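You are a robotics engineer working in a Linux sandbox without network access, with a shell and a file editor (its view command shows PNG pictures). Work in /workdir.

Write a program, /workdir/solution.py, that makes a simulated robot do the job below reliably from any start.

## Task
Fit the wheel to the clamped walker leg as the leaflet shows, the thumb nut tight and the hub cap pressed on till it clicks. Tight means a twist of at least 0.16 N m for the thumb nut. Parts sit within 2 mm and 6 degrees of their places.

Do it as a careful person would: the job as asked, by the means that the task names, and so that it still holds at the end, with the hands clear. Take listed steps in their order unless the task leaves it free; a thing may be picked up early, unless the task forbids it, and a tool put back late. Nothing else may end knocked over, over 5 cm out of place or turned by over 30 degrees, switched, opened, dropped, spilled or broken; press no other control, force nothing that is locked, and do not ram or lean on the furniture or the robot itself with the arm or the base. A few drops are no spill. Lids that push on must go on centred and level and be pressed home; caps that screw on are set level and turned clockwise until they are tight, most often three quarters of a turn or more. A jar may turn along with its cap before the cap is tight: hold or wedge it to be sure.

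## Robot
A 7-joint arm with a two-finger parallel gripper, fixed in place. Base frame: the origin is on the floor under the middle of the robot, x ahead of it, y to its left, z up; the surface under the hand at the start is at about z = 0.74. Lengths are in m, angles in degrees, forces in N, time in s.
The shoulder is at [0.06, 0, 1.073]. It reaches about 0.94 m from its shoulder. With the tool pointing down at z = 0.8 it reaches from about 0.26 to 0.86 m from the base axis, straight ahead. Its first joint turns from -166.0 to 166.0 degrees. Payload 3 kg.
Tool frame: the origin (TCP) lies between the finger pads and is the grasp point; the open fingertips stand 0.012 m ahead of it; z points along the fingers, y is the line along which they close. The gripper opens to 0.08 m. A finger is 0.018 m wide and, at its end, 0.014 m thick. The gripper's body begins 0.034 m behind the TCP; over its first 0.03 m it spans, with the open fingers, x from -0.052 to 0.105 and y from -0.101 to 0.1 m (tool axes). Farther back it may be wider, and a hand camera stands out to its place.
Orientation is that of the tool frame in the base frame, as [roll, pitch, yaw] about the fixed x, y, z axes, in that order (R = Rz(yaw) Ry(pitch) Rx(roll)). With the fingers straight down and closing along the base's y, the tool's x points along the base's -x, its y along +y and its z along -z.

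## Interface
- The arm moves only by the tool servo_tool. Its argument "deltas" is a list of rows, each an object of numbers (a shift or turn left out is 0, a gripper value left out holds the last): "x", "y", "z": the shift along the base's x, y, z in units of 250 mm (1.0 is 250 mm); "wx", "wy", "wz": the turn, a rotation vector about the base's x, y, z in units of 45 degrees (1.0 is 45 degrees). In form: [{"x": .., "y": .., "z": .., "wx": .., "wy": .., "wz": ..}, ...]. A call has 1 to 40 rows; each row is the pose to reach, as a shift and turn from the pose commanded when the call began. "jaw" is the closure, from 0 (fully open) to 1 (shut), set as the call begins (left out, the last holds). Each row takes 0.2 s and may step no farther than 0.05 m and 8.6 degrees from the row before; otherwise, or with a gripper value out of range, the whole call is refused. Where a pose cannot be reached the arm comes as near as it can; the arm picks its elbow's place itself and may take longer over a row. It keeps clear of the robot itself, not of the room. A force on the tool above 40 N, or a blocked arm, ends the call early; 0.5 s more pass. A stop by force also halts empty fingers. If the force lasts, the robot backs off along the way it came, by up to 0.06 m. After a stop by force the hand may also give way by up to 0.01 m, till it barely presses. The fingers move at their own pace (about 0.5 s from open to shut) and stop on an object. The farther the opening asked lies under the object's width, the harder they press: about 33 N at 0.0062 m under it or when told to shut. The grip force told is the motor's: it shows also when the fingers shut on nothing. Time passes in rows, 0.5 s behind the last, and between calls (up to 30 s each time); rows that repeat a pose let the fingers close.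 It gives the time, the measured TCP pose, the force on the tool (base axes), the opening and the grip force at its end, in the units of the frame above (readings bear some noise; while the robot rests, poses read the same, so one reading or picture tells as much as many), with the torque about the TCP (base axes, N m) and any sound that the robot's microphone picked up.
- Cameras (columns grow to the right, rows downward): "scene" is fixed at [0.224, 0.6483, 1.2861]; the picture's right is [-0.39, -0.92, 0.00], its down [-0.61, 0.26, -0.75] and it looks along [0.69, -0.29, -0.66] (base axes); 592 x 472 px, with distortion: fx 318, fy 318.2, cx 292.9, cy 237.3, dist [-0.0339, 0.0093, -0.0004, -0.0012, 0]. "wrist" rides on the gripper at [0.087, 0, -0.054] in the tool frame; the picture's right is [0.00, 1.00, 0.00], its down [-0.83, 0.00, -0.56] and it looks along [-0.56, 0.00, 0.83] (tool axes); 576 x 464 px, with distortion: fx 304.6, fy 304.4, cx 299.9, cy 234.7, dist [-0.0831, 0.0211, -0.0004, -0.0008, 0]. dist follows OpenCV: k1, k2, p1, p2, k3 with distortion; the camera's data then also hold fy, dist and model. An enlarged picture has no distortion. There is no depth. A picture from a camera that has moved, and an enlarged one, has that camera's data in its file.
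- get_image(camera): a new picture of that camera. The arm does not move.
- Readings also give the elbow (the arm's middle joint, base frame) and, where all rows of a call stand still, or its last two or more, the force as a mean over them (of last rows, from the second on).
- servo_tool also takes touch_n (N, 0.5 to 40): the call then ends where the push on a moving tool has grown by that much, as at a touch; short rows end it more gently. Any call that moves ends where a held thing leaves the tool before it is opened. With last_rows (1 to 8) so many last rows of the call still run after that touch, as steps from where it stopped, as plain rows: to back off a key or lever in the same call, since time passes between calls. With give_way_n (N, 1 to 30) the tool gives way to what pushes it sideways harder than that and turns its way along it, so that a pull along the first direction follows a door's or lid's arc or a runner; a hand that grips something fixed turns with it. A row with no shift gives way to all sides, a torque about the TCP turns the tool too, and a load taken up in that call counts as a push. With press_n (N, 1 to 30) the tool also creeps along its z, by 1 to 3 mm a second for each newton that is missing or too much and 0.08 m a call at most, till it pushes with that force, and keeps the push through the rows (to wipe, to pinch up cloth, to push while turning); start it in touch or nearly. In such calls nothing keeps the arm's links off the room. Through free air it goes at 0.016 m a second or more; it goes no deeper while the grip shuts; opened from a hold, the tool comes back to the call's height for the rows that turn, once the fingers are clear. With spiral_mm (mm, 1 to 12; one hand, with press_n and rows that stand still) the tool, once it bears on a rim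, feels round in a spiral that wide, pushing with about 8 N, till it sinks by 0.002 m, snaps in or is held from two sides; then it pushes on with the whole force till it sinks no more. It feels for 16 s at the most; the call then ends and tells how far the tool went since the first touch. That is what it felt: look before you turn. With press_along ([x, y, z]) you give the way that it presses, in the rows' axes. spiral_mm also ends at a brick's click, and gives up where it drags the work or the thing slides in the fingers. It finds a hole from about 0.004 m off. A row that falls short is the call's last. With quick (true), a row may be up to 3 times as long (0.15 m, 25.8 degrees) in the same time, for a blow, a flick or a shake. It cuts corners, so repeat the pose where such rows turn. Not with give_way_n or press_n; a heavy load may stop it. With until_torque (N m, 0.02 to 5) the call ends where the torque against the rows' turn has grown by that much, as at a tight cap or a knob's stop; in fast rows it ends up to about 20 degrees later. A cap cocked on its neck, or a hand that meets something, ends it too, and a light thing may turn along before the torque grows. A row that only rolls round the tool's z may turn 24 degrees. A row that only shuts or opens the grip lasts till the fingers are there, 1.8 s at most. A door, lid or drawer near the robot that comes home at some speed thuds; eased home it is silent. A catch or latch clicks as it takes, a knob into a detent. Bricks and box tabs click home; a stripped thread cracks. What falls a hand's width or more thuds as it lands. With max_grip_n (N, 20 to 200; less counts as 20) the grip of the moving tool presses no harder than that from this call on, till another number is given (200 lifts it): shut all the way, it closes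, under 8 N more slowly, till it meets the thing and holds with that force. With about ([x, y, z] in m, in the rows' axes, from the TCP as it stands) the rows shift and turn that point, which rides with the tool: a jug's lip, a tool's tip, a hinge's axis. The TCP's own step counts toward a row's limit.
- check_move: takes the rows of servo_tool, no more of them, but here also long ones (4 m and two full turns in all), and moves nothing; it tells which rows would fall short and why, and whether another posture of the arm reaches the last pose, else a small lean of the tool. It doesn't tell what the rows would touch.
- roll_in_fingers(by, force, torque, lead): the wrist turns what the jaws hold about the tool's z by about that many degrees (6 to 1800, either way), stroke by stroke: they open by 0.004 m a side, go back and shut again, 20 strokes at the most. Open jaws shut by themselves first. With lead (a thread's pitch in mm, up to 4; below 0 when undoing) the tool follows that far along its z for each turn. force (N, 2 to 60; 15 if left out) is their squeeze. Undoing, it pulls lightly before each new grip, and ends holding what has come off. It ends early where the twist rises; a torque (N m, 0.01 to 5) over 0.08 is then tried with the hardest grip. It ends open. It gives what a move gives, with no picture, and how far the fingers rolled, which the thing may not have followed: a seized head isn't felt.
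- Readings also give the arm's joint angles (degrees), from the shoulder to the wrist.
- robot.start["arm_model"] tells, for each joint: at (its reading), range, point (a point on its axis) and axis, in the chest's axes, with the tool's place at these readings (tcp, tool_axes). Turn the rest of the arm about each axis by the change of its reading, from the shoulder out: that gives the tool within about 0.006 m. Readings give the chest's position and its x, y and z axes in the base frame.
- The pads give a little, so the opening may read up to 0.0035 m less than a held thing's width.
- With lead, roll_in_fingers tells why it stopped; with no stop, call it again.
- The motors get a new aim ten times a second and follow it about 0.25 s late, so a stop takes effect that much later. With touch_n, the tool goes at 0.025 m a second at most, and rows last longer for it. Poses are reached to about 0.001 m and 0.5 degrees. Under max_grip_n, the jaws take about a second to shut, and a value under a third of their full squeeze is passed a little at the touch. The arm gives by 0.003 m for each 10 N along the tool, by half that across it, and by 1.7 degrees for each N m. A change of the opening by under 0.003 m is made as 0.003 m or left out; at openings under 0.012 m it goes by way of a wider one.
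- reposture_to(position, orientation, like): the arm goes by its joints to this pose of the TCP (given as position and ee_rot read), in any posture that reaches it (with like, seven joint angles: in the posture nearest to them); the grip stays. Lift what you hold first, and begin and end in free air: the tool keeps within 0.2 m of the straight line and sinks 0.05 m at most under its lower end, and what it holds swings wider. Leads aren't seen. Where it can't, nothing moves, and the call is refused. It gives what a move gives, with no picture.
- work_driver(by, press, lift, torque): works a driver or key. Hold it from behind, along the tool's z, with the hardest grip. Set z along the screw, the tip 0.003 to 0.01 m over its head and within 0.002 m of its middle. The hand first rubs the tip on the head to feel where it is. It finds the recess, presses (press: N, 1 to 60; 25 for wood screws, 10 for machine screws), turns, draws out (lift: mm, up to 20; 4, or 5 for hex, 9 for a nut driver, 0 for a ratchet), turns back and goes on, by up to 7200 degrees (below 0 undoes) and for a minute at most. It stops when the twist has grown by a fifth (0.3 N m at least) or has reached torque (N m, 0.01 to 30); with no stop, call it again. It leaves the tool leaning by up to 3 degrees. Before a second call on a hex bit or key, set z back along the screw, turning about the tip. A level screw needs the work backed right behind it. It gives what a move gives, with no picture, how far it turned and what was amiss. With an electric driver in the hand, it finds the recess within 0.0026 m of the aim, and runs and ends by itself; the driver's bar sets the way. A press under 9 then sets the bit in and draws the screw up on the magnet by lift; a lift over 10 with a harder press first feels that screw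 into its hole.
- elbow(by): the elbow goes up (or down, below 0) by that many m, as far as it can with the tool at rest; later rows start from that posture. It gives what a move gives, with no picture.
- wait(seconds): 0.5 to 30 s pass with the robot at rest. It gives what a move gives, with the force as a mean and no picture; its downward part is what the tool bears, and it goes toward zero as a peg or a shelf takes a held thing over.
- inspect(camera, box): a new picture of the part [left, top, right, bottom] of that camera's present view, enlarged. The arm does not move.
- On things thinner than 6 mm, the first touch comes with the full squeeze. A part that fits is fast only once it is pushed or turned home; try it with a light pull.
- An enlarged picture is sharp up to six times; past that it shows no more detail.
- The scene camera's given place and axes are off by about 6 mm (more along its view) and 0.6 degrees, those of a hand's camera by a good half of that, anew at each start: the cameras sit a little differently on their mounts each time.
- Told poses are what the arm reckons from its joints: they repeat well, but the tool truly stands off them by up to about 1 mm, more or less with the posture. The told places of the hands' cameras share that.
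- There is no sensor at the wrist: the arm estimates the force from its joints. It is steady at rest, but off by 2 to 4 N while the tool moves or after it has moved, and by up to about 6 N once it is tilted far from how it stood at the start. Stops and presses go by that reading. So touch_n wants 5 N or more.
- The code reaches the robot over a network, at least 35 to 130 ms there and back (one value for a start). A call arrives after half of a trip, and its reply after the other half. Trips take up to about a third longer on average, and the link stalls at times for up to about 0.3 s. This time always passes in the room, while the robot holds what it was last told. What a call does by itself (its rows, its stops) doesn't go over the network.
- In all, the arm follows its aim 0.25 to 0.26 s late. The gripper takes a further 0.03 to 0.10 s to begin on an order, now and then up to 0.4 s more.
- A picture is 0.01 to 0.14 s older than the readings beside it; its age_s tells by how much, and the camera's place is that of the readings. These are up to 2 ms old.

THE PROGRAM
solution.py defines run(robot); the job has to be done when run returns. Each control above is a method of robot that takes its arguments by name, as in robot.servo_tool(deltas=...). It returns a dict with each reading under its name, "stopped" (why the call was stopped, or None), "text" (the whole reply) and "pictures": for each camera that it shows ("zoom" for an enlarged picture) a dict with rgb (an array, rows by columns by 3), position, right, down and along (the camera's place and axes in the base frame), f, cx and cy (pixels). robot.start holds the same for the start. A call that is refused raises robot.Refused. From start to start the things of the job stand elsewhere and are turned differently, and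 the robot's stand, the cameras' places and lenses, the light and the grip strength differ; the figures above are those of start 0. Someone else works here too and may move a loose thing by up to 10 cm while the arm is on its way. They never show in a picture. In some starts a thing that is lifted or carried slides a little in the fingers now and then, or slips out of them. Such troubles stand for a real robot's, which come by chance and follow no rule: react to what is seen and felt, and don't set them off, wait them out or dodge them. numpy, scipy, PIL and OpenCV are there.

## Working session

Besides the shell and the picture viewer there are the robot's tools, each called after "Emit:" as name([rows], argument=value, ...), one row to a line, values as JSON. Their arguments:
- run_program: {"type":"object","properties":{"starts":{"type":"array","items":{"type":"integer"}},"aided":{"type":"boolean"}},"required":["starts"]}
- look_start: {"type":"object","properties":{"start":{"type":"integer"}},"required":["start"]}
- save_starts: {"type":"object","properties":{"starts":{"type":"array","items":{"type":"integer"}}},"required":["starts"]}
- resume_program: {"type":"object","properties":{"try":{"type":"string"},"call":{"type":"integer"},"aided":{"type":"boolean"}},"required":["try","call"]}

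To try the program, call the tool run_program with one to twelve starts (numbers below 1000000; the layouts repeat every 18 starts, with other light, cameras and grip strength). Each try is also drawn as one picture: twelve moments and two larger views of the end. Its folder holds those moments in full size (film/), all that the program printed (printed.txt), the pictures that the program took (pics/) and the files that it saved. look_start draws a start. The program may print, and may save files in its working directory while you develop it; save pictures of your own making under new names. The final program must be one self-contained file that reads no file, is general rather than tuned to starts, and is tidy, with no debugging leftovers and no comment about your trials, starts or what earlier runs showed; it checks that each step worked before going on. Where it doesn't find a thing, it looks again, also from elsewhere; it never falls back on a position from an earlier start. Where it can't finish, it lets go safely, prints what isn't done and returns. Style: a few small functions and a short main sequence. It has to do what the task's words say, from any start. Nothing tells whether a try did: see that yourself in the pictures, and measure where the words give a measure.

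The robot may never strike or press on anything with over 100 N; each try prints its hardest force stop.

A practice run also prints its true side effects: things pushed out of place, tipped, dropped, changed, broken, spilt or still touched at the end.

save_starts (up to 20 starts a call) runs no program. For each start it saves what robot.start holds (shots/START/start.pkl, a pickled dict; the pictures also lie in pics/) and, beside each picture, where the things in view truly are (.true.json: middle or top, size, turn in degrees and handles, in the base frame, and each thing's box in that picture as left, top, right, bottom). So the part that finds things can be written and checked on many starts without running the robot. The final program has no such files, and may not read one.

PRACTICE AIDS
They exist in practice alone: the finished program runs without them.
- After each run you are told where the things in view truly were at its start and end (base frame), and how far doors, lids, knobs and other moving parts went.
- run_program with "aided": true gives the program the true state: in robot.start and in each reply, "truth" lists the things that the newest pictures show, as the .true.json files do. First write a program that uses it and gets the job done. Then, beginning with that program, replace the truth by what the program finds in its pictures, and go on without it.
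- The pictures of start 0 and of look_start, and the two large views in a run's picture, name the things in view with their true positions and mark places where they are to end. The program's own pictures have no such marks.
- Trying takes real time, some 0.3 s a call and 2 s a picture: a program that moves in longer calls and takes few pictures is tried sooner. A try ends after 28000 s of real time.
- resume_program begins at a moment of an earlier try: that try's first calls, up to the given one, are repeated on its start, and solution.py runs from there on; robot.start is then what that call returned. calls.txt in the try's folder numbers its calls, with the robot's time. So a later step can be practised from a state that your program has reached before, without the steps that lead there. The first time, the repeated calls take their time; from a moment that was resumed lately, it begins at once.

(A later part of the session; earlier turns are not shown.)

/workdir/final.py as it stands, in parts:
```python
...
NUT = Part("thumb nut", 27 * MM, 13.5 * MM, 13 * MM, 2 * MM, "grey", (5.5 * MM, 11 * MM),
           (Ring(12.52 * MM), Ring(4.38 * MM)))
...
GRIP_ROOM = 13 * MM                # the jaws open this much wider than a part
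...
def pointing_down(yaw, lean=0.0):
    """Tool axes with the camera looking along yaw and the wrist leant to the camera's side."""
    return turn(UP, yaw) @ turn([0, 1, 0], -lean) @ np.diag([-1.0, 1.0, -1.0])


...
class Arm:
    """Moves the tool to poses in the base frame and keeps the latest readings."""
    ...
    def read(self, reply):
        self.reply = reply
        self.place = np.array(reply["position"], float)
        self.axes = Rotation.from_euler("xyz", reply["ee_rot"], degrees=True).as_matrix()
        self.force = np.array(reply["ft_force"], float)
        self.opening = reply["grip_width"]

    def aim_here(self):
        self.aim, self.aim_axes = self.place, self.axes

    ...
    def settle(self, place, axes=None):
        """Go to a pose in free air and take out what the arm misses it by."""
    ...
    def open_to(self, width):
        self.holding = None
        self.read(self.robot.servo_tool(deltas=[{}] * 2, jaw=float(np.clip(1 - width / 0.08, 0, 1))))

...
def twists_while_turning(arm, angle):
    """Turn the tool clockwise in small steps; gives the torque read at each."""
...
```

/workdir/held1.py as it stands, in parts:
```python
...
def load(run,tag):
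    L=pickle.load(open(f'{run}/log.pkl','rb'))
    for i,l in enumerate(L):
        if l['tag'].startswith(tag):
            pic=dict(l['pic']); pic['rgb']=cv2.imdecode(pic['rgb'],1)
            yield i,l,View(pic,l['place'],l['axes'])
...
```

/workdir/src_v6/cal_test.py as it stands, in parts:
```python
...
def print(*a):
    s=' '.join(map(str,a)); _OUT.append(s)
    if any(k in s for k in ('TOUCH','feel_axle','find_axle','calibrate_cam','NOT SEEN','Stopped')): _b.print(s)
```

Emit:
run_program(starts=[8100,8101,8102,8103,8104,8105,8106,8107,8108,8109,8110,8111])

```text
start 8100: the program ran to its end; ended at 524 s after 269 calls; force stops 0; side effects: none; picture: runs/056_start8100/film.png
truly, at the start (base frame, m): spacer sleeve middle [0.529, 0.388, 0.756], turned 49.0 degrees; wheel bearing middle [0.455, 0.22, 0.759], turned -90.0 degrees; walker wheel middle [0.522, 0.63, 0.766], turned -5.0 degrees; wheel bearing middle [0.53, 0.22, 0.759], turned -90.0 degrees; brass washer middle [0.455, 0.295, 0.758], turned -90.0 degrees; thumb nut middle [0.518, 0.502, 0.755], turned 47.0 degrees; hub cap middle [0.525, 0.32, 0.757], turned -90.0 degrees
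truly, at the end (base frame, m): walker wheel middle [0.615, 0.44, 0.834], turned 1.0 degrees; hub cap middle [0.615, 0.44, 0.868], turned -90.0 degrees; clamped walker leg middle [0.615, 0.333, 0.806], turned -90.0 degrees; wheel kit board middle [0.53, 0.42, 0.75], turned -90.0 degrees; walker wheel leaflet middle [0.896, 0.491, 0.873], turned -77.0 degrees
The wheel is fitted, the thumb nut is tight and the hub cap has clicked on.

start 8101: the program ran to its end; ended at 523 s after 269 calls; force stops 0; side effects: none; picture: runs/056_start8101/film.png
truly, at the start (base frame, m): spacer sleeve middle [0.332, 0.473, 0.756], turned -135.0 degrees; wheel bearing middle [0.355, 0.27, 0.759], turned -90.0 degrees; walker wheel middle [0.394, 0.659, 0.766], turned 139.0 degrees; wheel bearing middle [0.43, 0.27, 0.759], turned -90.0 degrees; brass washer middle [0.355, 0.345, 0.758], turned -90.0 degrees; thumb nut middle [0.4, 0.452, 0.755], turned 137.0 degrees; hub cap middle [0.425, 0.37, 0.757], turned -90.0 degrees
truly, at the end (base frame, m): walker wheel middle [0.516, 0.49, 0.834], turned 139.0 degrees; hub cap middle [0.515, 0.49, 0.868], turned -79.0 degrees; clamped walker leg middle [0.515, 0.382, 0.806], turned -90.0 degrees; wheel kit board middle [0.43, 0.47, 0.75], turned -90.0 degrees; walker wheel leaflet middle [0.814, 0.375, 0.873], turned -80.0 degrees
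Another attempt is needed: the hub cap is not in the fingers.
The wheel is fitted, the thumb nut is tight and the hub cap has clicked on.

start 8102: the program ran to its end; ended at 770 s after 474 calls; force stops 0; side effects: none; picture: runs/056_start8102/film.png
truly, at the start (base frame, m): spacer sleeve middle [0.44, 0.47, 0.756], turned -131.0 degrees; wheel bearing middle [0.405, 0.22, 0.759], turned -90.0 degrees; walker wheel middle [0.411, 0.609, 0.766], turned -162.0 degrees; wheel bearing middle [0.48, 0.22, 0.759], turned -90.0 degrees; brass washer middle [0.405, 0.295, 0.758], turned -90.0 degrees; thumb nut middle [0.379, 0.369, 0.755], turned 142.0 degrees; hub cap middle [0.441, 0.392, 0.757], turned -162.0 degrees; clamped walker leg middle [0.565, 0.332, 0.806], turned -90.0 degrees; wheel kit board middle [0.48, 0.42, 0.75], turned -90.0 degrees; day cup middle [0.56, 0.026, 0.755], turned -90.0 degrees
truly, at the end (base frame, m): walker wheel middle [0.565, 0.441, 0.834], turned -162.0 degrees; hub cap middle [0.565, 0.44, 0.868], turned -162.0 degrees; clamped walker leg middle [0.565, 0.333, 0.806], turned -90.0 degrees; wheel kit board middle [0.48, 0.42, 0.75], turned -90.0 degrees; walker wheel leaflet middle [0.835, 0.415, 0.873], turned -97.0 degrees
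Another attempt is needed: the spacer sleeve is not in the fingers.
Another attempt is needed: the spacer sleeve is not in the fingers.
Another attempt is needed: the thumb nut is not in the fingers.
Another attempt is needed: the thumb nut had fallen over and was turned.
The wheel is fitted, the thumb nut is tight and the hub cap has clicked on.

start 8103: the program ran to its end; ended at 530 s after 261 calls; force stops 0; side effects: none; picture: runs/056_start8103/film.png
truly, at the start (base frame, m): spacer sleeve middle [0.45, 0.546, 0.756], turned -179.0 degrees; wheel bearing middle [0.355, 0.37, 0.759], turned -90.0 degrees; walker wheel middle [0.329, 0.746, 0.766], turned 160.0 degrees; wheel bearing middle [0.43, 0.37, 0.759], turned -90.0 degrees; brass washer middle [0.355, 0.445, 0.758], turned -90.0 degrees; thumb nut middle [0.385, 0.529, 0.755], turned -63.0 degrees; hub cap middle [0.427, 0.617, 0.757], turned 128.0 degrees; clamped walker leg middle [0.515, 0.483, 0.806], turned -90.0 degrees; day cup middle [0.51, 0.176, 0.755], turned -90.0 degrees; day cup middle [0.58, 0.197, 0.755], turned -90.0 degrees; wheel kit board middle [0.43, 0.57, 0.75], turned -90.0 degrees; day cup middle [0.51, 0.103, 0.755], turned -90.0 degrees; day cup middle [0.58, 0.125, 0.755], turned -90.0 degrees; timer battery middle [0.66, 0.183, 0.769], turned -90.0 degrees; timer battery middle [0.66, 0.137, 0.769], turned -90.0 degrees; day cup middle [0.51, 0.03, 0.755], turned -90.0 degrees
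truly, at the end (base frame, m): walker wheel middle [0.516, 0.59, 0.834], turned 130.0 degrees; hub cap middle [0.515, 0.59, 0.868], turned 125.0 degrees; clamped walker leg middle [0.515, 0.483, 0.806], turned -90.0 degrees; wheel kit board middle [0.43, 0.57, 0.75], turned -90.0 degrees; walker wheel leaflet middle [0.795, 0.493, 0.873], turned -89.0 degrees
The wheel is fitted, the thumb nut is tight and the hub cap has clicked on.

start 8104: the program ran to its end; ended at 538 s after 269 calls; force stops 0; side effects: none; picture: runs/056_start8104/film.png
truly, at the start (base frame, m): spacer sleeve middle [0.439, 0.433, 0.756], turned 121.0 degrees; wheel bearing middle [0.455, 0.27, 0.759], turned -90.0 degrees; walker wheel middle [0.469, 0.597, 0.766], turned -86.0 degrees; wheel bearing middle [0.53, 0.27, 0.759], turned -90.0 degrees; brass washer middle [0.455, 0.345, 0.758], turned -90.0 degrees; thumb nut middle [0.497, 0.396, 0.755], turned -108.0 degrees; hub cap middle [0.542, 0.477, 0.757], turned 2.0 degrees; wheel kit board middle [0.53, 0.47, 0.75], turned -90.0 degrees; clamped walker leg middle [0.615, 0.382, 0.806], turned -90.0 degrees
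truly, at the end (base frame, m): walker wheel middle [0.615, 0.491, 0.834], turned -86.0 degrees; hub cap middle [0.615, 0.49, 0.868], turned 2.0 degrees; clamped walker leg middle [0.615, 0.383, 0.806], turned -90.0 degrees; wheel kit board middle [0.53, 0.47, 0.75], turned -90.0 degrees; walker wheel leaflet middle [0.848, 0.477, 0.873], turned -81.0 degrees
The wheel is fitted, the thumb nut is tight and the hub cap has clicked on.

start 8105: the program ran to its end; ended at 538 s after 265 calls; force stops 0; side effects: none; picture: runs/056_start8105/film.png
truly, at the start (base frame, m): spacer sleeve middle [0.665, -0.137, 0.756], turned -133.0 degrees; wheel bearing middle [0.477, -0.237, 0.759], turned -135.0 degrees; walker wheel middle [0.801, 0.03, 0.766], turned -81.0 degrees; wheel bearing middle [0.53, -0.29, 0.759], turned -135.0 degrees; brass washer middle [0.53, -0.184, 0.758], turned -135.0 degrees; thumb nut middle [0.591, -0.146, 0.755], turned 163.0 degrees; hub cap middle [0.714, -0.12, 0.757], turned 129.0 degrees; clamped walker leg middle [0.67, -0.271, 0.806], turned -135.0 degrees; wheel kit board middle [0.672, -0.149, 0.75], turned -135.0 degrees; day cup middle [0.45, -0.484, 0.755], turned -135.0 degrees
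truly, at the end (base frame, m): walker wheel middle [0.747, -0.195, 0.834], turned -81.0 degrees; hub cap middle [0.746, -0.195, 0.868], turned 128.0 degrees; clamped walker leg middle [0.67, -0.271, 0.806], turned -135.0 degrees; wheel kit board middle [0.672, -0.149, 0.75], turned -135.0 degrees; walker wheel leaflet middle [0.836, -0.465, 0.873], turned -128.0 degrees
The wheel is fitted, the thumb nut is tight and the hub cap has clicked on.

start 8106: the program ran to its end; ended at 564 s after 294 calls; force stops 0; side effects: none; picture: runs/056_start8106/film.png
truly, at the start (base frame, m): spacer sleeve middle [0.38, 0.449, 0.756], turned -17.0 degrees; wheel bearing middle [0.405, 0.22, 0.759], turned -90.0 degrees; walker wheel middle [0.505, 0.608, 0.766], turned -136.0 degrees; wheel bearing middle [0.48, 0.22, 0.759], turned -90.0 degrees; brass washer middle [0.405, 0.295, 0.758], turned -90.0 degrees; thumb nut middle [0.444, 0.409, 0.755], turned 132.0 degrees; hub cap middle [0.47, 0.476, 0.757], turned 133.0 degrees; clamped walker leg middle [0.565, 0.333, 0.806], turned -90.0 degrees; wheel kit board middle [0.48, 0.42, 0.75], turned -90.0 degrees
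truly, at the end (base frame, m): walker wheel middle [0.565, 0.44, 0.834], turned -136.0 degrees; hub cap middle [0.565, 0.44, 0.868], turned 135.0 degrees; clamped walker leg middle [0.565, 0.333, 0.806], turned -90.0 degrees; wheel kit board middle [0.48, 0.42, 0.75], turned -90.0 degrees; walker wheel leaflet middle [0.811, 0.351, 0.873], turned -74.0 degrees
Another attempt is needed: the hub cap is not in the fingers.
The wheel is fitted, the thumb nut is tight and the hub cap has clicked on.

start 8107: the program ran to its end; ended at 540 s after 258 calls; force stops 0; side effects: none; picture: runs/056_start8107/film.png
truly, at the start (base frame, m): spacer sleeve middle [0.489, 0.441, 0.756], turned -110.0 degrees; wheel bearing middle [0.405, 0.22, 0.759], turned -90.0 degrees; walker wheel middle [0.415, 0.565, 0.766], turned -34.0 degrees; wheel bearing middle [0.48, 0.22, 0.759], turned -90.0 degrees; brass washer middle [0.405, 0.295, 0.758], turned -90.0 degrees; thumb nut middle [0.411, 0.342, 0.755], turned -177.0 degrees; hub cap middle [0.487, 0.335, 0.757], turned -56.0 degrees; wheel kit board middle [0.48, 0.42, 0.75], turned -90.0 degrees; clamped walker leg middle [0.565, 0.333, 0.806], turned -90.0 degrees
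truly, at the end (base frame, m): walker wheel middle [0.566, 0.44, 0.834], turned -34.0 degrees; hub cap middle [0.565, 0.44, 0.868], turned -56.0 degrees; clamped walker leg middle [0.565, 0.333, 0.806], turned -90.0 degrees; wheel kit board middle [0.48, 0.42, 0.75], turned -90.0 degrees; walker wheel leaflet middle [0.84, 0.403, 0.873], turned -87.0 degrees
The wheel is fitted, the thumb nut is tight and the hub cap has clicked on.

start 8108: the program ran to its end; ended at 518 s after 267 calls; force stops 0; side effects: none; picture: runs/056_start8108/film.png
truly, at the start (base frame, m): spacer sleeve middle [0.392, 0.336, 0.756], turned 55.0 degrees; wheel bearing middle [0.405, 0.17, 0.759], turned -90.0 degrees; walker wheel middle [0.372, 0.545, 0.766], turned 62.0 degrees; wheel bearing middle [0.48, 0.17, 0.759], turned -90.0 degrees; brass washer middle [0.405, 0.245, 0.758], turned -90.0 degrees; thumb nut middle [0.454, 0.331, 0.755], turned 130.0 degrees; hub cap middle [0.468, 0.423, 0.757], turned 66.0 degrees; wheel kit board middle [0.48, 0.37, 0.75], turned -90.0 degrees; clamped walker leg middle [0.565, 0.282, 0.806], turned -90.0 degrees
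truly, at the end (base frame, m): walker wheel middle [0.566, 0.39, 0.834], turned 61.0 degrees; hub cap middle [0.565, 0.39, 0.868], turned 65.0 degrees; clamped walker leg middle [0.565, 0.283, 0.806], turned -90.0 degrees; wheel kit board middle [0.48, 0.37, 0.75], turned -90.0 degrees; walker wheel leaflet middle [0.852, 0.333, 0.873], turned -105.0 degrees
The wheel is fitted, the thumb nut is tight and the hub cap has clicked on.

start 8109: the program ran to its end; ended at 517 s after 262 calls; force stops 0; side effects: none; picture: runs/056_start8109/film.png
truly, at the start (base frame, m): spacer sleeve middle [0.433, 0.449, 0.756], turned -169.0 degrees; wheel bearing middle [0.555, 0.23, 0.759], turned -45.0 degrees; walker wheel middle [0.385, 0.562, 0.766], turned -67.0 degrees; wheel bearing middle [0.608, 0.283, 0.759], turned -45.0 degrees; brass washer middle [0.502, 0.283, 0.758], turned -45.0 degrees; thumb nut middle [0.426, 0.319, 0.755], turned 61.0 degrees; hub cap middle [0.489, 0.413, 0.757], turned -76.0 degrees; clamped walker leg middle [0.589, 0.422, 0.806], turned -45.0 degrees; wheel kit board middle [0.467, 0.424, 0.75], turned -45.0 degrees
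truly, at the end (base frame, m): walker wheel middle [0.513, 0.498, 0.834], turned -67.0 degrees; hub cap middle [0.513, 0.498, 0.868], turned -76.0 degrees; clamped walker leg middle [0.589, 0.422, 0.806], turned -45.0 degrees; wheel kit board middle [0.467, 0.424, 0.75], turned -45.0 degrees; walker wheel leaflet middle [0.698, 0.681, 0.873], turned -39.0 degrees
The wheel is fitted, the thumb nut is tight and the hub cap has clicked on.

start 8110: the program ran to its end; ended at 512 s after 248 calls; force stops 0; side effects: none; picture: runs/056_start8110/film.png
truly, at the start (base frame, m): spacer sleeve middle [0.391, 0.424, 0.756], turned 100.0 degrees; wheel bearing middle [0.355, 0.22, 0.759], turned -90.0 degrees; walker wheel middle [0.42, 0.622, 0.766], turned -109.0 degrees; wheel bearing middle [0.43, 0.22, 0.759], turned -90.0 degrees; brass washer middle [0.355, 0.295, 0.758], turned -90.0 degrees; thumb nut middle [0.402, 0.475, 0.755], turned 85.0 degrees; hub cap middle [0.425, 0.32, 0.757], turned -90.0 degrees
truly, at the end (base frame, m): walker wheel middle [0.515, 0.44, 0.834], turned -109.0 degrees; hub cap middle [0.515, 0.44, 0.868], turned -90.0 degrees; clamped walker leg middle [0.515, 0.333, 0.806], turned -90.0 degrees; wheel kit board middle [0.43, 0.42, 0.75], turned -90.0 degrees; walker wheel leaflet middle [0.749, 0.498, 0.873], turned -92.0 degrees
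The wheel is fitted, the thumb nut is tight and the hub cap has clicked on.

start 8111: the program ran to its end; ended at 499 s after 250 calls; force stops 0; side effects: none; picture: runs/056_start8111/film.png
truly, at the start (base frame, m): spacer sleeve middle [0.58, 0.423, 0.756], turned 142.0 degrees; wheel bearing middle [0.505, 0.22, 0.759], turned -90.0 degrees; walker wheel middle [0.483, 0.528, 0.766], turned 178.0 degrees; wheel bearing middle [0.58, 0.22, 0.759], turned -90.0 degrees; brass washer middle [0.505, 0.295, 0.758], turned -90.0 degrees; thumb nut middle [0.505, 0.427, 0.755], turned 54.0 degrees; hub cap middle [0.575, 0.32, 0.757], turned -90.0 degrees
truly, at the end (base frame, m): walker wheel middle [0.665, 0.441, 0.834], turned 178.0 degrees; hub cap middle [0.665, 0.44, 0.868], turned -90.0 degrees; clamped walker leg middle [0.665, 0.333, 0.806], turned -90.0 degrees; wheel kit board middle [0.58, 0.42, 0.75], turned -90.0 degrees; walker wheel leaflet middle [0.947, 0.437, 0.873], turned -109.0 degrees
The wheel is fitted, the thumb nut is tight and the hub cap has clicked on.
```

```bash
cd /workdir && cat > ends.py <<'EOF'
import sys,glob,cv2,numpy as np
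ims=[]
for d in sorted(glob.glob(f'runs/{sys.argv[1]}_*')):
    f=sorted(glob.glob(d+'/pics/*_zoom.png'))[-1]
    im=cv2.resize(cv2.imread(f),(320,258)); cv2.putText(im,d.split('start')[1],(5,18),0,.6,(0,255,255),2); ims.append(im)
while len(ims)%4: ims.append(ims[0]*0)
cv2.imwrite('/tmp/m.png',np.vstack([np.hstack(ims[i:i+4]) for i in range(0,len(ims),4)]))
EOF
python3 ends.py 056
```

```text
(no output)
```

View /tmp/m.png

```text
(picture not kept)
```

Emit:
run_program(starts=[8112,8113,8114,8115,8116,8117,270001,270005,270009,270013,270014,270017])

```text
start 8112: the program ran to its end; ended at 602 s after 288 calls; force stops 0; side effects: none; picture: runs/057_start8112/film.png
truly, at the start (base frame, m): spacer sleeve middle [0.53, 0.58, 0.756], turned -91.0 degrees; wheel bearing middle [0.455, 0.32, 0.759], turned -90.0 degrees; walker wheel middle [0.457, 0.693, 0.766], turned 6.0 degrees; wheel bearing middle [0.53, 0.32, 0.759], turned -90.0 degrees; brass washer middle [0.455, 0.395, 0.758], turned -90.0 degrees; thumb nut middle [0.472, 0.456, 0.755], turned 77.0 degrees; hub cap middle [0.527, 0.499, 0.757], turned 73.0 degrees; day cup middle [0.61, 0.126, 0.755], turned -90.0 degrees; clamped walker leg middle [0.615, 0.432, 0.806], turned -90.0 degrees; day cup middle [0.61, 0.053, 0.755], turned -90.0 degrees; day cup middle [0.68, 0.147, 0.755], turned -90.0 degrees; wheel kit board middle [0.53, 0.52, 0.75], turned -90.0 degrees; day cup middle [0.68, 0.075, 0.755], turned -90.0 degrees; day cup middle [0.61, -0.02, 0.755], turned -90.0 degrees; timer battery middle [0.76, 0.133, 0.769], turned -90.0 degrees; day cup middle [0.68, 0.003, 0.755], turned -90.0 degrees
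truly, at the end (base frame, m): walker wheel middle [0.615, 0.541, 0.834], turned -24.0 degrees; hub cap middle [0.615, 0.54, 0.868], turned 74.0 degrees; clamped walker leg middle [0.615, 0.433, 0.806], turned -90.0 degrees; wheel kit board middle [0.53, 0.52, 0.75], turned -90.0 degrees; walker wheel leaflet middle [0.846, 0.632, 0.873], turned -82.0 degrees
Another attempt is needed: the washer is not in the fingers.
The wheel is fitted, the thumb nut is tight and the hub cap has clicked on.

start 8113: the program ran to its end; ended at 608 s after 288 calls; force stops 0; side effects: none; picture: runs/057_start8113/film.png
truly, at the start (base frame, m): spacer sleeve middle [0.731, 0.102, 0.756], turned -27.0 degrees; wheel bearing middle [0.477, -0.025, 0.759], turned -135.0 degrees; walker wheel middle [0.844, 0.196, 0.766], turned -112.0 degrees; wheel bearing middle [0.53, -0.078, 0.759], turned -135.0 degrees; brass washer middle [0.53, 0.028, 0.758], turned -135.0 degrees; thumb nut middle [0.674, 0.11, 0.755], turned 135.0 degrees; hub cap middle [0.642, 0.071, 0.757], turned 136.0 degrees; day cup middle [0.45, -0.272, 0.755], turned -135.0 degrees; day cup middle [0.514, -0.306, 0.755], turned -135.0 degrees; day cup middle [0.398, -0.323, 0.755], turned -135.0 degrees; clamped walker leg middle [0.67, -0.058, 0.806], turned -135.0 degrees; day cup middle [0.463, -0.357, 0.755], turned -135.0 degrees; timer battery middle [0.561, -0.373, 0.769], turned -135.0 degrees; day cup middle [0.346, -0.375, 0.755], turned -135.0 degrees; timer battery middle [0.528, -0.405, 0.769], turned -135.0 degrees
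truly, at the end (base frame, m): walker wheel middle [0.747, 0.017, 0.834], turned -122.0 degrees; hub cap middle [0.746, 0.018, 0.868], turned 175.0 degrees; clamped walker leg middle [0.67, -0.058, 0.806], turned -135.0 degrees; wheel kit board middle [0.672, 0.064, 0.75], turned -135.0 degrees; walker wheel leaflet middle [0.973, -0.147, 0.873], turned -152.0 degrees
The wheel is fitted, the thumb nut is tight and the hub cap has clicked on.

start 8114: the program ran to its end; ended at 510 s after 239 calls; force stops 0; side effects: none; picture: runs/057_start8114/film.png
truly, at the start (base frame, m): spacer sleeve middle [0.545, 0.538, 0.756], turned 95.0 degrees; wheel bearing middle [0.505, 0.27, 0.759], turned -90.0 degrees; walker wheel middle [0.504, 0.66, 0.766], turned 103.0 degrees; wheel bearing middle [0.58, 0.27, 0.759], turned -90.0 degrees; brass washer middle [0.505, 0.345, 0.758], turned -90.0 degrees; thumb nut middle [0.548, 0.434, 0.755], turned -171.0 degrees; hub cap middle [0.575, 0.37, 0.757], turned -90.0 degrees; clamped walker leg middle [0.665, 0.383, 0.806], turned -90.0 degrees; wheel kit board middle [0.58, 0.47, 0.75], turned -90.0 degrees; day cup middle [0.66, 0.076, 0.755], turned -90.0 degrees
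truly, at the end (base frame, m): walker wheel middle [0.666, 0.49, 0.834], turned 83.0 degrees; hub cap middle [0.665, 0.49, 0.868], turned -90.0 degrees; clamped walker leg middle [0.665, 0.383, 0.806], turned -90.0 degrees; wheel kit board middle [0.58, 0.47, 0.75], turned -90.0 degrees; walker wheel leaflet middle [0.904, 0.547, 0.873], turned -73.0 degrees
The wheel is fitted, the thumb nut is tight and the hub cap has clicked on.

start 8115: the program ran to its end; ended at 678 s after 297 calls; force stops 0; side effects: none; picture: runs/057_start8115/film.png
truly, at the start (base frame, m): spacer sleeve middle [0.53, 0.406, 0.756], turned 19.0 degrees; wheel bearing middle [0.555, 0.22, 0.759], turned -90.0 degrees; walker wheel middle [0.525, 0.626, 0.766], turned -163.0 degrees; wheel bearing middle [0.63, 0.22, 0.759], turned -90.0 degrees; brass washer middle [0.555, 0.295, 0.758], turned -90.0 degrees; thumb nut middle [0.621, 0.427, 0.755], turned -167.0 degrees; hub cap middle [0.629, 0.488, 0.757], turned 141.0 degrees
truly, at the end (base frame, m): walker wheel middle [0.716, 0.44, 0.834], turned -163.0 degrees; hub cap middle [0.715, 0.44, 0.868], turned 141.0 degrees; clamped walker leg middle [0.715, 0.332, 0.806], turned -90.0 degrees; wheel kit board middle [0.63, 0.42, 0.75], turned -90.0 degrees; walker wheel leaflet middle [0.994, 0.438, 0.873], turned -100.0 degrees
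The wheel is fitted, the thumb nut is tight and the hub cap has clicked on.

start 8116: the program ran to its end; ended at 538 s after 254 calls; force stops 0; side effects: none; picture: runs/057_start8116/film.png
truly, at the start (base frame, m): spacer sleeve middle [0.5, 0.415, 0.756], turned -23.0 degrees; wheel bearing middle [0.405, 0.17, 0.759], turned -90.0 degrees; walker wheel middle [0.488, 0.533, 0.766], turned -56.0 degrees; wheel bearing middle [0.48, 0.17, 0.759], turned -90.0 degrees; brass washer middle [0.405, 0.245, 0.758], turned -90.0 degrees; thumb nut middle [0.388, 0.321, 0.755], turned 29.0 degrees; hub cap middle [0.457, 0.329, 0.757], turned -144.0 degrees; wheel kit board middle [0.48, 0.37, 0.75], turned -90.0 degrees; clamped walker leg middle [0.565, 0.282, 0.806], turned -90.0 degrees
truly, at the end (base frame, m): walker wheel middle [0.566, 0.39, 0.834], turned -56.0 degrees; hub cap middle [0.565, 0.39, 0.868], turned -133.0 degrees; clamped walker leg middle [0.565, 0.283, 0.806], turned -90.0 degrees; wheel kit board middle [0.48, 0.37, 0.75], turned -90.0 degrees; walker wheel leaflet middle [0.816, 0.472, 0.873], turned -83.0 degrees
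The wheel is fitted, the thumb nut is tight and the hub cap has clicked on.

start 8117: the program ran to its end; ended at 750 s after 409 calls; force stops 0; side effects: none; picture: runs/057_start8117/film.png
truly, at the start (base frame, m): spacer sleeve middle [0.443, 0.497, 0.756], turned 7.0 degrees; wheel bearing middle [0.405, 0.27, 0.759], turned -90.0 degrees; walker wheel middle [0.386, 0.632, 0.766], turned -19.0 degrees; wheel bearing middle [0.48, 0.27, 0.759], turned -90.0 degrees; brass washer middle [0.405, 0.345, 0.758], turned -90.0 degrees; thumb nut middle [0.383, 0.466, 0.755], turned 164.0 degrees; hub cap middle [0.465, 0.444, 0.757], turned 89.0 degrees; day cup middle [0.56, 0.076, 0.755], turned -90.0 degrees; clamped walker leg middle [0.565, 0.382, 0.806], turned -90.0 degrees; day cup middle [0.56, 0.003, 0.755], turned -90.0 degrees; day cup middle [0.63, 0.097, 0.755], turned -90.0 degrees
truly, at the end (base frame, m): walker wheel middle [0.566, 0.49, 0.834], turned -19.0 degrees; hub cap middle [0.565, 0.49, 0.868], turned 88.0 degrees; clamped walker leg middle [0.565, 0.383, 0.806], turned -90.0 degrees; wheel kit board middle [0.48, 0.47, 0.75], turned -90.0 degrees; walker wheel leaflet middle [0.819, 0.359, 0.873], turned -95.0 degrees
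The wheel is fitted, the thumb nut is tight and the hub cap has clicked on.

start 270001: the program ran to its end; ended at 534 s after 249 calls; force stops 0; side effects: none; picture: runs/057_start270001/film.png
truly, at the start (base frame, m): spacer sleeve middle [0.332, 0.473, 0.756], turned -135.0 degrees; wheel bearing middle [0.355, 0.27, 0.759], turned -90.0 degrees; walker wheel middle [0.394, 0.659, 0.766], turned 139.0 degrees; wheel bearing middle [0.43, 0.27, 0.759], turned -90.0 degrees; brass washer middle [0.355, 0.345, 0.758], turned -90.0 degrees; thumb nut middle [0.4, 0.452, 0.755], turned 137.0 degrees; hub cap middle [0.425, 0.37, 0.757], turned -90.0 degrees; clamped walker leg middle [0.515, 0.382, 0.806], turned -90.0 degrees; wheel kit board middle [0.43, 0.47, 0.75], turned -90.0 degrees
truly, at the end (base frame, m): walker wheel middle [0.515, 0.49, 0.834], turned 140.0 degrees; hub cap middle [0.515, 0.49, 0.868], turned -90.0 degrees; clamped walker leg middle [0.515, 0.383, 0.806], turned -90.0 degrees; wheel kit board middle [0.43, 0.47, 0.75], turned -90.0 degrees; walker wheel leaflet middle [0.814, 0.375, 0.873], turned -80.0 degrees
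The wheel is fitted, the thumb nut is tight and the hub cap has clicked on.

start 270005: the program ran to its end; ended at 537 s after 261 calls; force stops 0; side effects: none; picture: runs/057_start270005/film.png
truly, at the start (base frame, m): spacer sleeve middle [0.665, -0.137, 0.756], turned -133.0 degrees; wheel bearing middle [0.477, -0.237, 0.759], turned -135.0 degrees; walker wheel middle [0.801, 0.03, 0.766], turned -81.0 degrees; wheel bearing middle [0.53, -0.29, 0.759], turned -135.0 degrees; brass washer middle [0.53, -0.184, 0.758], turned -135.0 degrees; thumb nut middle [0.591, -0.146, 0.755], turned 163.0 degrees; hub cap middle [0.714, -0.12, 0.757], turned 129.0 degrees; wheel kit board middle [0.672, -0.149, 0.75], turned -135.0 degrees
truly, at the end (base frame, m): walker wheel middle [0.746, -0.194, 0.834], turned -81.0 degrees; hub cap middle [0.746, -0.194, 0.868], turned 127.0 degrees; clamped walker leg middle [0.67, -0.27, 0.806], turned -135.0 degrees; wheel kit board middle [0.672, -0.149, 0.75], turned -135.0 degrees; walker wheel leaflet middle [0.836, -0.465, 0.873], turned -128.0 degrees
The wheel is fitted, the thumb nut is tight and the hub cap has clicked on.

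start 270009: the program ran to its end; ended at 574 s after 282 calls; force stops 0; side effects: none; picture: runs/057_start270009/film.png
truly, at the start (base frame, m): spacer sleeve middle [0.433, 0.449, 0.756], turned -169.0 degrees; wheel bearing middle [0.555, 0.23, 0.759], turned -45.0 degrees; walker wheel middle [0.385, 0.562, 0.766], turned -67.0 degrees; wheel bearing middle [0.608, 0.283, 0.759], turned -45.0 degrees; brass washer middle [0.502, 0.283, 0.758], turned -45.0 degrees; thumb nut middle [0.426, 0.319, 0.755], turned 61.0 degrees; hub cap middle [0.489, 0.413, 0.757], turned -76.0 degrees; day cup middle [0.802, 0.202, 0.755], turned -45.0 degrees; day cup middle [0.853, 0.151, 0.755], turned -45.0 degrees
truly, at the end (base frame, m): walker wheel middle [0.513, 0.499, 0.834], turned -67.0 degrees; hub cap middle [0.513, 0.498, 0.868], turned -78.0 degrees; clamped walker leg middle [0.589, 0.422, 0.806], turned -45.0 degrees; wheel kit board middle [0.467, 0.424, 0.75], turned -45.0 degrees; walker wheel leaflet middle [0.698, 0.681, 0.873], turned -39.0 degrees
The wheel is fitted, the thumb nut is tight and the hub cap has clicked on.

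start 270013: the program ran to its end; ended at 691 s after 336 calls; force stops 0; side effects: none; picture: runs/057_start270013/film.png
truly, at the start (base frame, m): spacer sleeve middle [0.731, 0.102, 0.756], turned -27.0 degrees; wheel bearing middle [0.477, -0.025, 0.759], turned -135.0 degrees; walker wheel middle [0.844, 0.196, 0.766], turned -112.0 degrees; wheel bearing middle [0.53, -0.078, 0.759], turned -135.0 degrees; brass washer middle [0.53, 0.028, 0.758], turned -135.0 degrees; thumb nut middle [0.674, 0.109, 0.755], turned 135.0 degrees; hub cap middle [0.642, 0.071, 0.757], turned 136.0 degrees
truly, at the end (base frame, m): walker wheel middle [0.746, 0.017, 0.834], turned -122.0 degrees; hub cap middle [0.746, 0.018, 0.868], turned 175.0 degrees; clamped walker leg middle [0.67, -0.058, 0.806], turned -135.0 degrees; wheel kit board middle [0.672, 0.063, 0.75], turned -135.0 degrees; walker wheel leaflet middle [0.973, -0.147, 0.873], turned -152.0 degrees
Another attempt is needed: the fingers met something beside the spacer sleeve.
The wheel is fitted, the thumb nut is tight and the hub cap has clicked on.

start 270014: the program ran to its end; ended at 545 s after 251 calls; force stops 0; side effects: none; picture: runs/057_start270014/film.png
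truly, at the start (base frame, m): spacer sleeve middle [0.545, 0.538, 0.756], turned 95.0 degrees; wheel bearing middle [0.505, 0.27, 0.759], turned -90.0 degrees; walker wheel middle [0.504, 0.66, 0.766], turned 103.0 degrees; wheel bearing middle [0.58, 0.27, 0.759], turned -90.0 degrees; brass washer middle [0.505, 0.345, 0.758], turned -90.0 degrees; thumb nut middle [0.548, 0.434, 0.755], turned -171.0 degrees; hub cap middle [0.575, 0.37, 0.757], turned -90.0 degrees; day cup middle [0.66, 0.003, 0.755], turned -90.0 degrees; day cup middle [0.66, 0.076, 0.755], turned -90.0 degrees; day cup middle [0.66, -0.07, 0.755], turned -90.0 degrees
truly, at the end (base frame, m): walker wheel middle [0.666, 0.49, 0.834], turned 83.0 degrees; hub cap middle [0.665, 0.49, 0.868], turned -90.0 degrees; clamped walker leg middle [0.665, 0.383, 0.806], turned -90.0 degrees; wheel kit board middle [0.58, 0.47, 0.75], turned -90.0 degrees; walker wheel leaflet middle [0.904, 0.547, 0.873], turned -73.0 degrees
The wheel is fitted, the thumb nut is tight and the hub cap has clicked on.

start 270017: the program ran to its end; ended at 532 s after 256 calls; force stops 0; side effects: none; picture: runs/057_start270017/film.png
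truly, at the start (base frame, m): spacer sleeve middle [0.443, 0.497, 0.756], turned 7.0 degrees; wheel bearing middle [0.405, 0.27, 0.759], turned -90.0 degrees; walker wheel middle [0.386, 0.632, 0.766], turned -19.0 degrees; wheel bearing middle [0.48, 0.27, 0.759], turned -90.0 degrees; brass washer middle [0.405, 0.345, 0.758], turned -90.0 degrees; thumb nut middle [0.383, 0.466, 0.755], turned 164.0 degrees; hub cap middle [0.465, 0.444, 0.757], turned 89.0 degrees
truly, at the end (base frame, m): walker wheel middle [0.566, 0.49, 0.834], turned -19.0 degrees; hub cap middle [0.565, 0.49, 0.868], turned 88.0 degrees; clamped walker leg middle [0.565, 0.383, 0.806], turned -90.0 degrees; wheel kit board middle [0.48, 0.47, 0.75], turned -90.0 degrees; walker wheel leaflet middle [0.818, 0.36, 0.873], turned -95.0 degrees
The wheel is fitted, the thumb nut is tight and the hub cap has clicked on.
```

```bash
cd /workdir && cmp solution.py final.py && python3 - <<'EOF'
import glob
for d in sorted(glob.glob('runs/056_*')+glob.glob('runs/057_*')):
    L=[l.split() for l in open(d+'/calls.txt') if l.split() and l.split()[0].isdigit()]
    rolls=[(int(l[0]),float(l[1])) for l in L if 'roll' in l[-1]]
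    print(d.split('start')[1],len(L),rolls)
EOF
python3 ends.py 057
```

```text
8100 269 [(200, 346.7), (202, 395.6), (204, 450.6)]
8101 269 [(180, 321.4), (182, 372.1), (186, 431.9)]
8102 474 [(408, 594.1), (410, 644.0), (412, 701.5)]
8103 261 [(190, 341.2), (192, 391.3), (194, 441.2), (196, 454.4)]
8104 269 [(200, 354.1), (202, 405.9), (204, 465.6)]
8105 265 [(198, 355.8), (200, 407.5), (202, 465.6)]
8106 294 [(200, 351.5), (202, 401.8), (204, 452.4), (206, 465.5)]
8107 258 [(189, 348.1), (191, 399.6), (194, 452.2), (196, 465.7)]
8108 267 [(198, 340.6), (200, 389.9), (203, 448.8)]
8109 262 [(195, 339.9), (197, 390.4), (199, 448.6)]
8110 248 [(180, 326.4), (182, 379.5), (184, 440.8)]
8111 250 [(182, 318.0), (184, 367.9), (186, 417.2), (188, 430.3)]
270001 249 [(182, 353.8), (184, 404.2), (186, 462.0)]
270005 261 [(189, 348.2), (192, 400.1), (196, 453.7), (198, 466.6)]
270009 282 [(213, 385.6), (215, 438.4), (217, 497.8)]
270013 336 [(260, 493.5), (262, 543.9), (264, 595.0), (266, 608.2)]
270014 251 [(181, 355.8), (184, 408.7), (186, 468.5)]
270017 256 [(189, 355.7), (191, 405.4), (193, 463.4)]
8112 288 [(221, 420.2), (223, 471.0), (225, 528.5)]
8113 288 [(220, 416.8), (222, 468.4), (224, 520.6), (226, 534.2)]
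8114 239 [(169, 326.7), (173, 379.6), (177, 439.9)]
8115 297 [(225, 425.1), (227, 475.4), (229, 535.7), (233, 598.5)]
8116 254 [(183, 346.8), (185, 399.8), (188, 453.9), (190, 467.3)]
8117 409 [(199, 378.2), (201, 426.1), (203, 481.7), (238, 529.0), (273, 577.6), (308, 626.1), (345, 676.8)]
```

View /tmp/m.png

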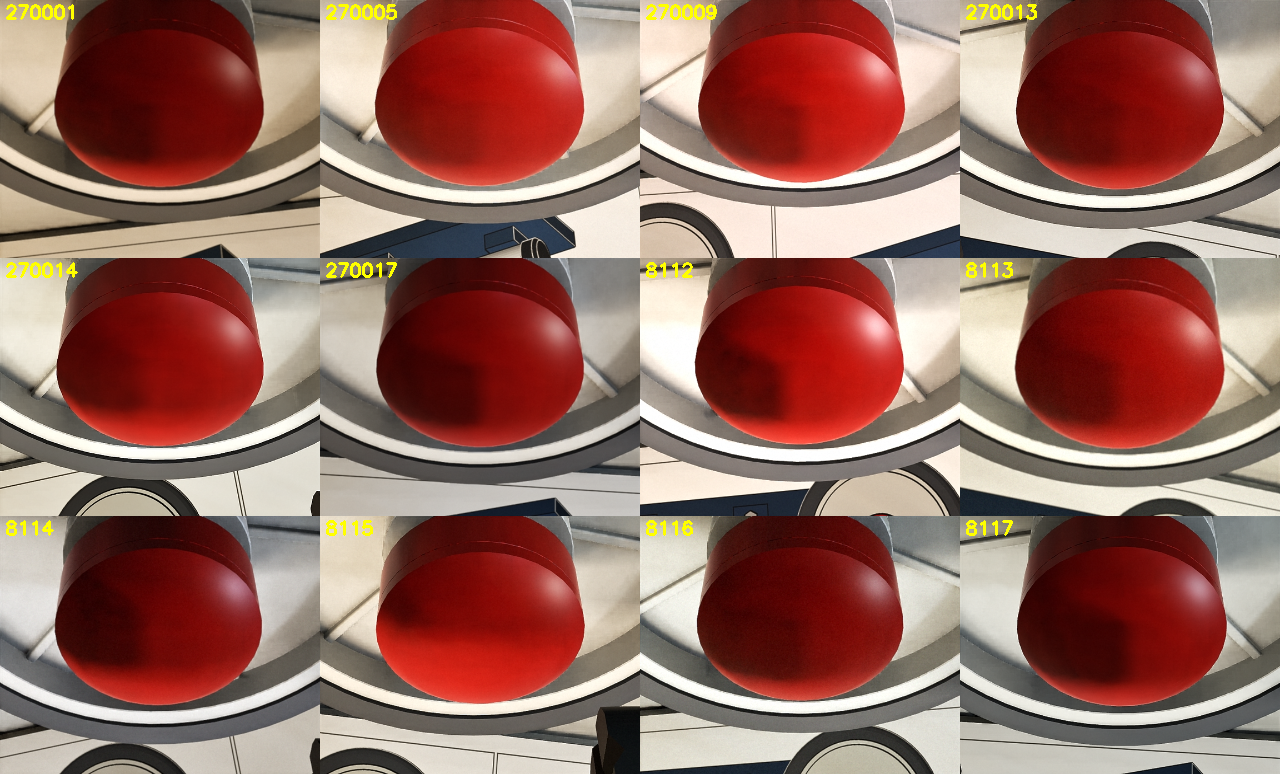

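```bash
cd /workdir && cp solution.py /tmp/final_keep.py && sed -n '203,240p' runs/057_start8117/calls.txt | tr '\n' ';' && cp final.py solution.py && cat >> solution.py <<'EOF'

import pickle
def run(robot):
    S=pickle.load(open('/workdir/shots/5003/start.pkl','rb'))
    class Proxy:
        def __getattr__(self,k): return getattr(robot,k)
    print(robot.start['text'][:400])
    r=Proxy(); r.start=dict(robot.start,arm_model=S['arm_model'])
    for k in ('position','ee_rot','ft_force','grip_width','chest position','joint angles','elbow','t'): r.start.setdefault(k,S[k])
    arm=Arm(r); arm.read(robot.wait(seconds=0.5)); arm.aim_here()
    place=np.array([0.5652,0.4903,arm.place[2]]); print(arm.place)
    for grip in (34,34,44,54,200):
        arm.settle(place,pointing_down(50))
        un=twists_while_turning(arm,21)
        arm.grip(NUT,grip)
        tw=twists_while_turning(arm,69); g=arm.reply['grasp_force']
        arm.open_to(NUT.width+GRIP_ROOM)
        print(grip,g,'base',round(np.mean(un),2),'result',round(np.convolve(tw,np.ones(3)/3,'valid').max()-np.mean(un),3),np.round(np.array(tw)-np.mean(un),2).tolist(),[l for l in arm.reply['text'].split('\n') if 'heard' in l])
EOF
```

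```text
203 481.7 s roll_in_fingers;204 483.1 s servo_tool;205 484.1 s servo_tool;206 485.1 s servo_tool;207 486.1 s servo_tool;208 487.1 s servo_tool;209 488.1 s servo_tool;210 489.1 s servo_tool;211 490.1 s servo_tool;212 492.1 s servo_tool;213 493.1 s servo_tool;214 494.1 s servo_tool;215 495.1 s servo_tool;216 496.1 s servo_tool;217 497.1 s servo_tool;218 498.1 s servo_tool;219 499.1 s servo_tool;220 500.1 s servo_tool;221 501.1 s servo_tool;222 502.1 s servo_tool;223 503.1 s servo_tool;224 504.1 s servo_tool;225 505.1 s servo_tool;226 506.1 s servo_tool;227 507.1 s servo_tool;228 508.1 s servo_tool;229 509.1 s servo_tool;230 510.1 s servo_tool;231 511.1 s servo_tool;232 512.0 s servo_tool;233 513.0 s servo_tool;234 514.0 s servo_tool;235 515.0 s servo_tool;236 516.2 s servo_tool;237 518.4 s servo_tool;238 529.0 s roll_in_fingers;239 531.5 s servo_tool;240 532.5 s servo_tool;
```

Emit:
resume_program(try="057_start8117", call=203)

```text
start 8117: the program ran to its end; ended at 665 s after 167 calls; force stops 0; side effects: none; picture: runs/058_start8117/film.png
truly, at the start (base frame, m): spacer sleeve middle [0.443, 0.497, 0.756], turned 7.0 degrees; wheel bearing middle [0.405, 0.27, 0.759], turned -90.0 degrees; walker wheel middle [0.386, 0.632, 0.766], turned -19.0 degrees; wheel bearing middle [0.48, 0.27, 0.759], turned -90.0 degrees; brass washer middle [0.405, 0.345, 0.758], turned -90.0 degrees; thumb nut middle [0.383, 0.466, 0.755], turned 164.0 degrees; hub cap middle [0.465, 0.444, 0.757], turned 89.0 degrees; day cup middle [0.56, 0.076, 0.755], turned -90.0 degrees; clamped walker leg middle [0.565, 0.382, 0.806], turned -90.0 degrees; day cup middle [0.56, 0.003, 0.755], turned -90.0 degrees; day cup middle [0.63, 0.097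, 0.755], turned -90.0 degrees
truly, at the end (base frame, m): wheel bearing middle [0.566, 0.49, 0.849], turned -88.0 degrees; walker wheel middle [0.566, 0.49, 0.834], turned -20.0 degrees; brass washer middle [0.566, 0.49, 0.854], turned -89.0 degrees; thumb nut middle [0.566, 0.49, 0.862], turned 165.0 degrees; hub cap middle [0.44, 0.41, 0.757], turned 88.0 degrees; clamped walker leg middle [0.565, 0.383, 0.806], turned -90.0 degrees; wheel kit board middle [0.48, 0.47, 0.75], turned -90.0 degrees; walker wheel leaflet middle [0.819, 0.359, 0.873], turned -95.0 degrees; day cup middle [0.63, 0.097, 0.755], turned -90.0 degrees; day cup middle [0.56, 0.076, 0.755], turned -90.0 degrees; timer battery middle [0.71, 0.083, 0.769], turned -90.0 degrees
t: 481.7
position: [0.5648, 0.4904, 0.8703]
ee_rot: [179.6, 0.6, -115.9]
ft_force: [-0.6, -1.1, 0.2]
mean force: [-0.61, -1.13, 0.19]
wrist_torque: [-0.07, 0.08, 0.12]
grip_width: 0.0407
grasp_force: 0.1
joint angles: [30.8, 41.5, 16.1, 89.6, -13.0, 50.3, -12.7]
elbow: [0.2789, 0.1569, 1.257]
chest position: [-0.0, -0.0001, 1.0729]
chest axes: [[1.0, 0.0, 0.0], [0.0, 1.0, 0.0], [0.0, 0.0, 1.0]]
fi
[0.5648 0.4904 0.8704]
34 21.9 base 0.18 result 0.249 [0.18, 0.21, 0.15, 0.25, 0.25, 0.13, 0.1, -0.01, -0.09, 0.16, 0.01, 0.23, 0.25, 0.21, 0.29, -0.06, -0.0, 0.06, -0.05, 0.05, 0.21, 0.15, 0.2] []
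34 21.4 base 0.16 result 0.262 [0.14, 0.23, 0.14, 0.39, 0.08, 0.14, 0.11, -0.04, 0.23, 0.36, 0.13, 0.3, 0.18, -0.01, 0.14, 0.05, 0.05, 0.02, 0.03, 0.22, 0.08, 0.28, 0.4] []
44 21.2 base 0.16 result 0.28 [0.24, 0.27, 0.3, 0.05, 0.24, 0.0, 0.24, 0.03, 0.06, 0.31, 0.2, 0.32, 0.11, 0.1, 0.15, 0.16, 0.18, 0.02, -0.07, 0.34, 0.23, 0.2, 0.13] []
54 21.1 base 0.21 result 0.307 [0.2, 0.23, 0.15, 0.02, 0.0, 0.18, -0.01, -0.07, -0.18, 0.28, 0.26, 0.38, 0.2, 0.01, -0.05, 0.09, 0.13, 0.08, -0.09, 0.26, -0.04, 0.23, 0.09] []
200 20.4 base 0.17 result 0.255 [0.21, 0.27, 0.19, 0.09, 0.11, 0.22, 0.18, 0.09, 0.16, 0.24, 0.04, 0.34, 0.23, 0.16, 0.37, -0.07, -0.1, 0.08, 0.1, 0.35, 0.15, 0.15, 0.41] []
```

```bash
cd /workdir && cp /tmp/final_keep.py solution.py && cmp solution.py final.py && cmp solution.py runs/057_start8117/solution.py && echo same && grep -c "pickle\|open(" solution.py; tail -32 solution.py
```

```text
same
0
            bench.survey()
        elif fast and abs(height) < SEAT_TOLERANCE:
            bench.fitted.append(step)
            return
    raise Stuck(f"the {step.name} would not go home")


def withdraw(bench):
    """Leave what is still held on the axle or on the board, and take the hand clear."""
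    arm, part = bench.arm, bench.arm.holding
    with suppress(Stuck, Missed, arm.robot.Refused):
        if part and apart(arm.place, bench.axle) < AXLE_RADIUS and arm.place[2] < bench.axle[2] + part.height:
            let_go(arm, part)
        elif part:
            set_aside(bench, part, square_hold(part.grip))
    arm.move(at_height(arm.aim, max(arm.aim[2], bench.travel_height + 0.08)), step=0.025)


def run(robot):
    bench = Bench(Arm(robot))
    try:
        bench.find_board()
        bench.calibrate_camera()
        bench.find_axle()
        bench.survey()
        for step in STEPS:
            do_step(bench, step)
        print("The wheel is fitted, the thumb nut is tight and the hub cap has clicked on.")
    except (Stuck, robot.Refused) as trouble:
        undone = [step.name for step in STEPS if step not in bench.fitted]
        print(f"Stopped: {trouble}. Not fitted: {', '.join(undone)}.")
    withdraw(bench)
```

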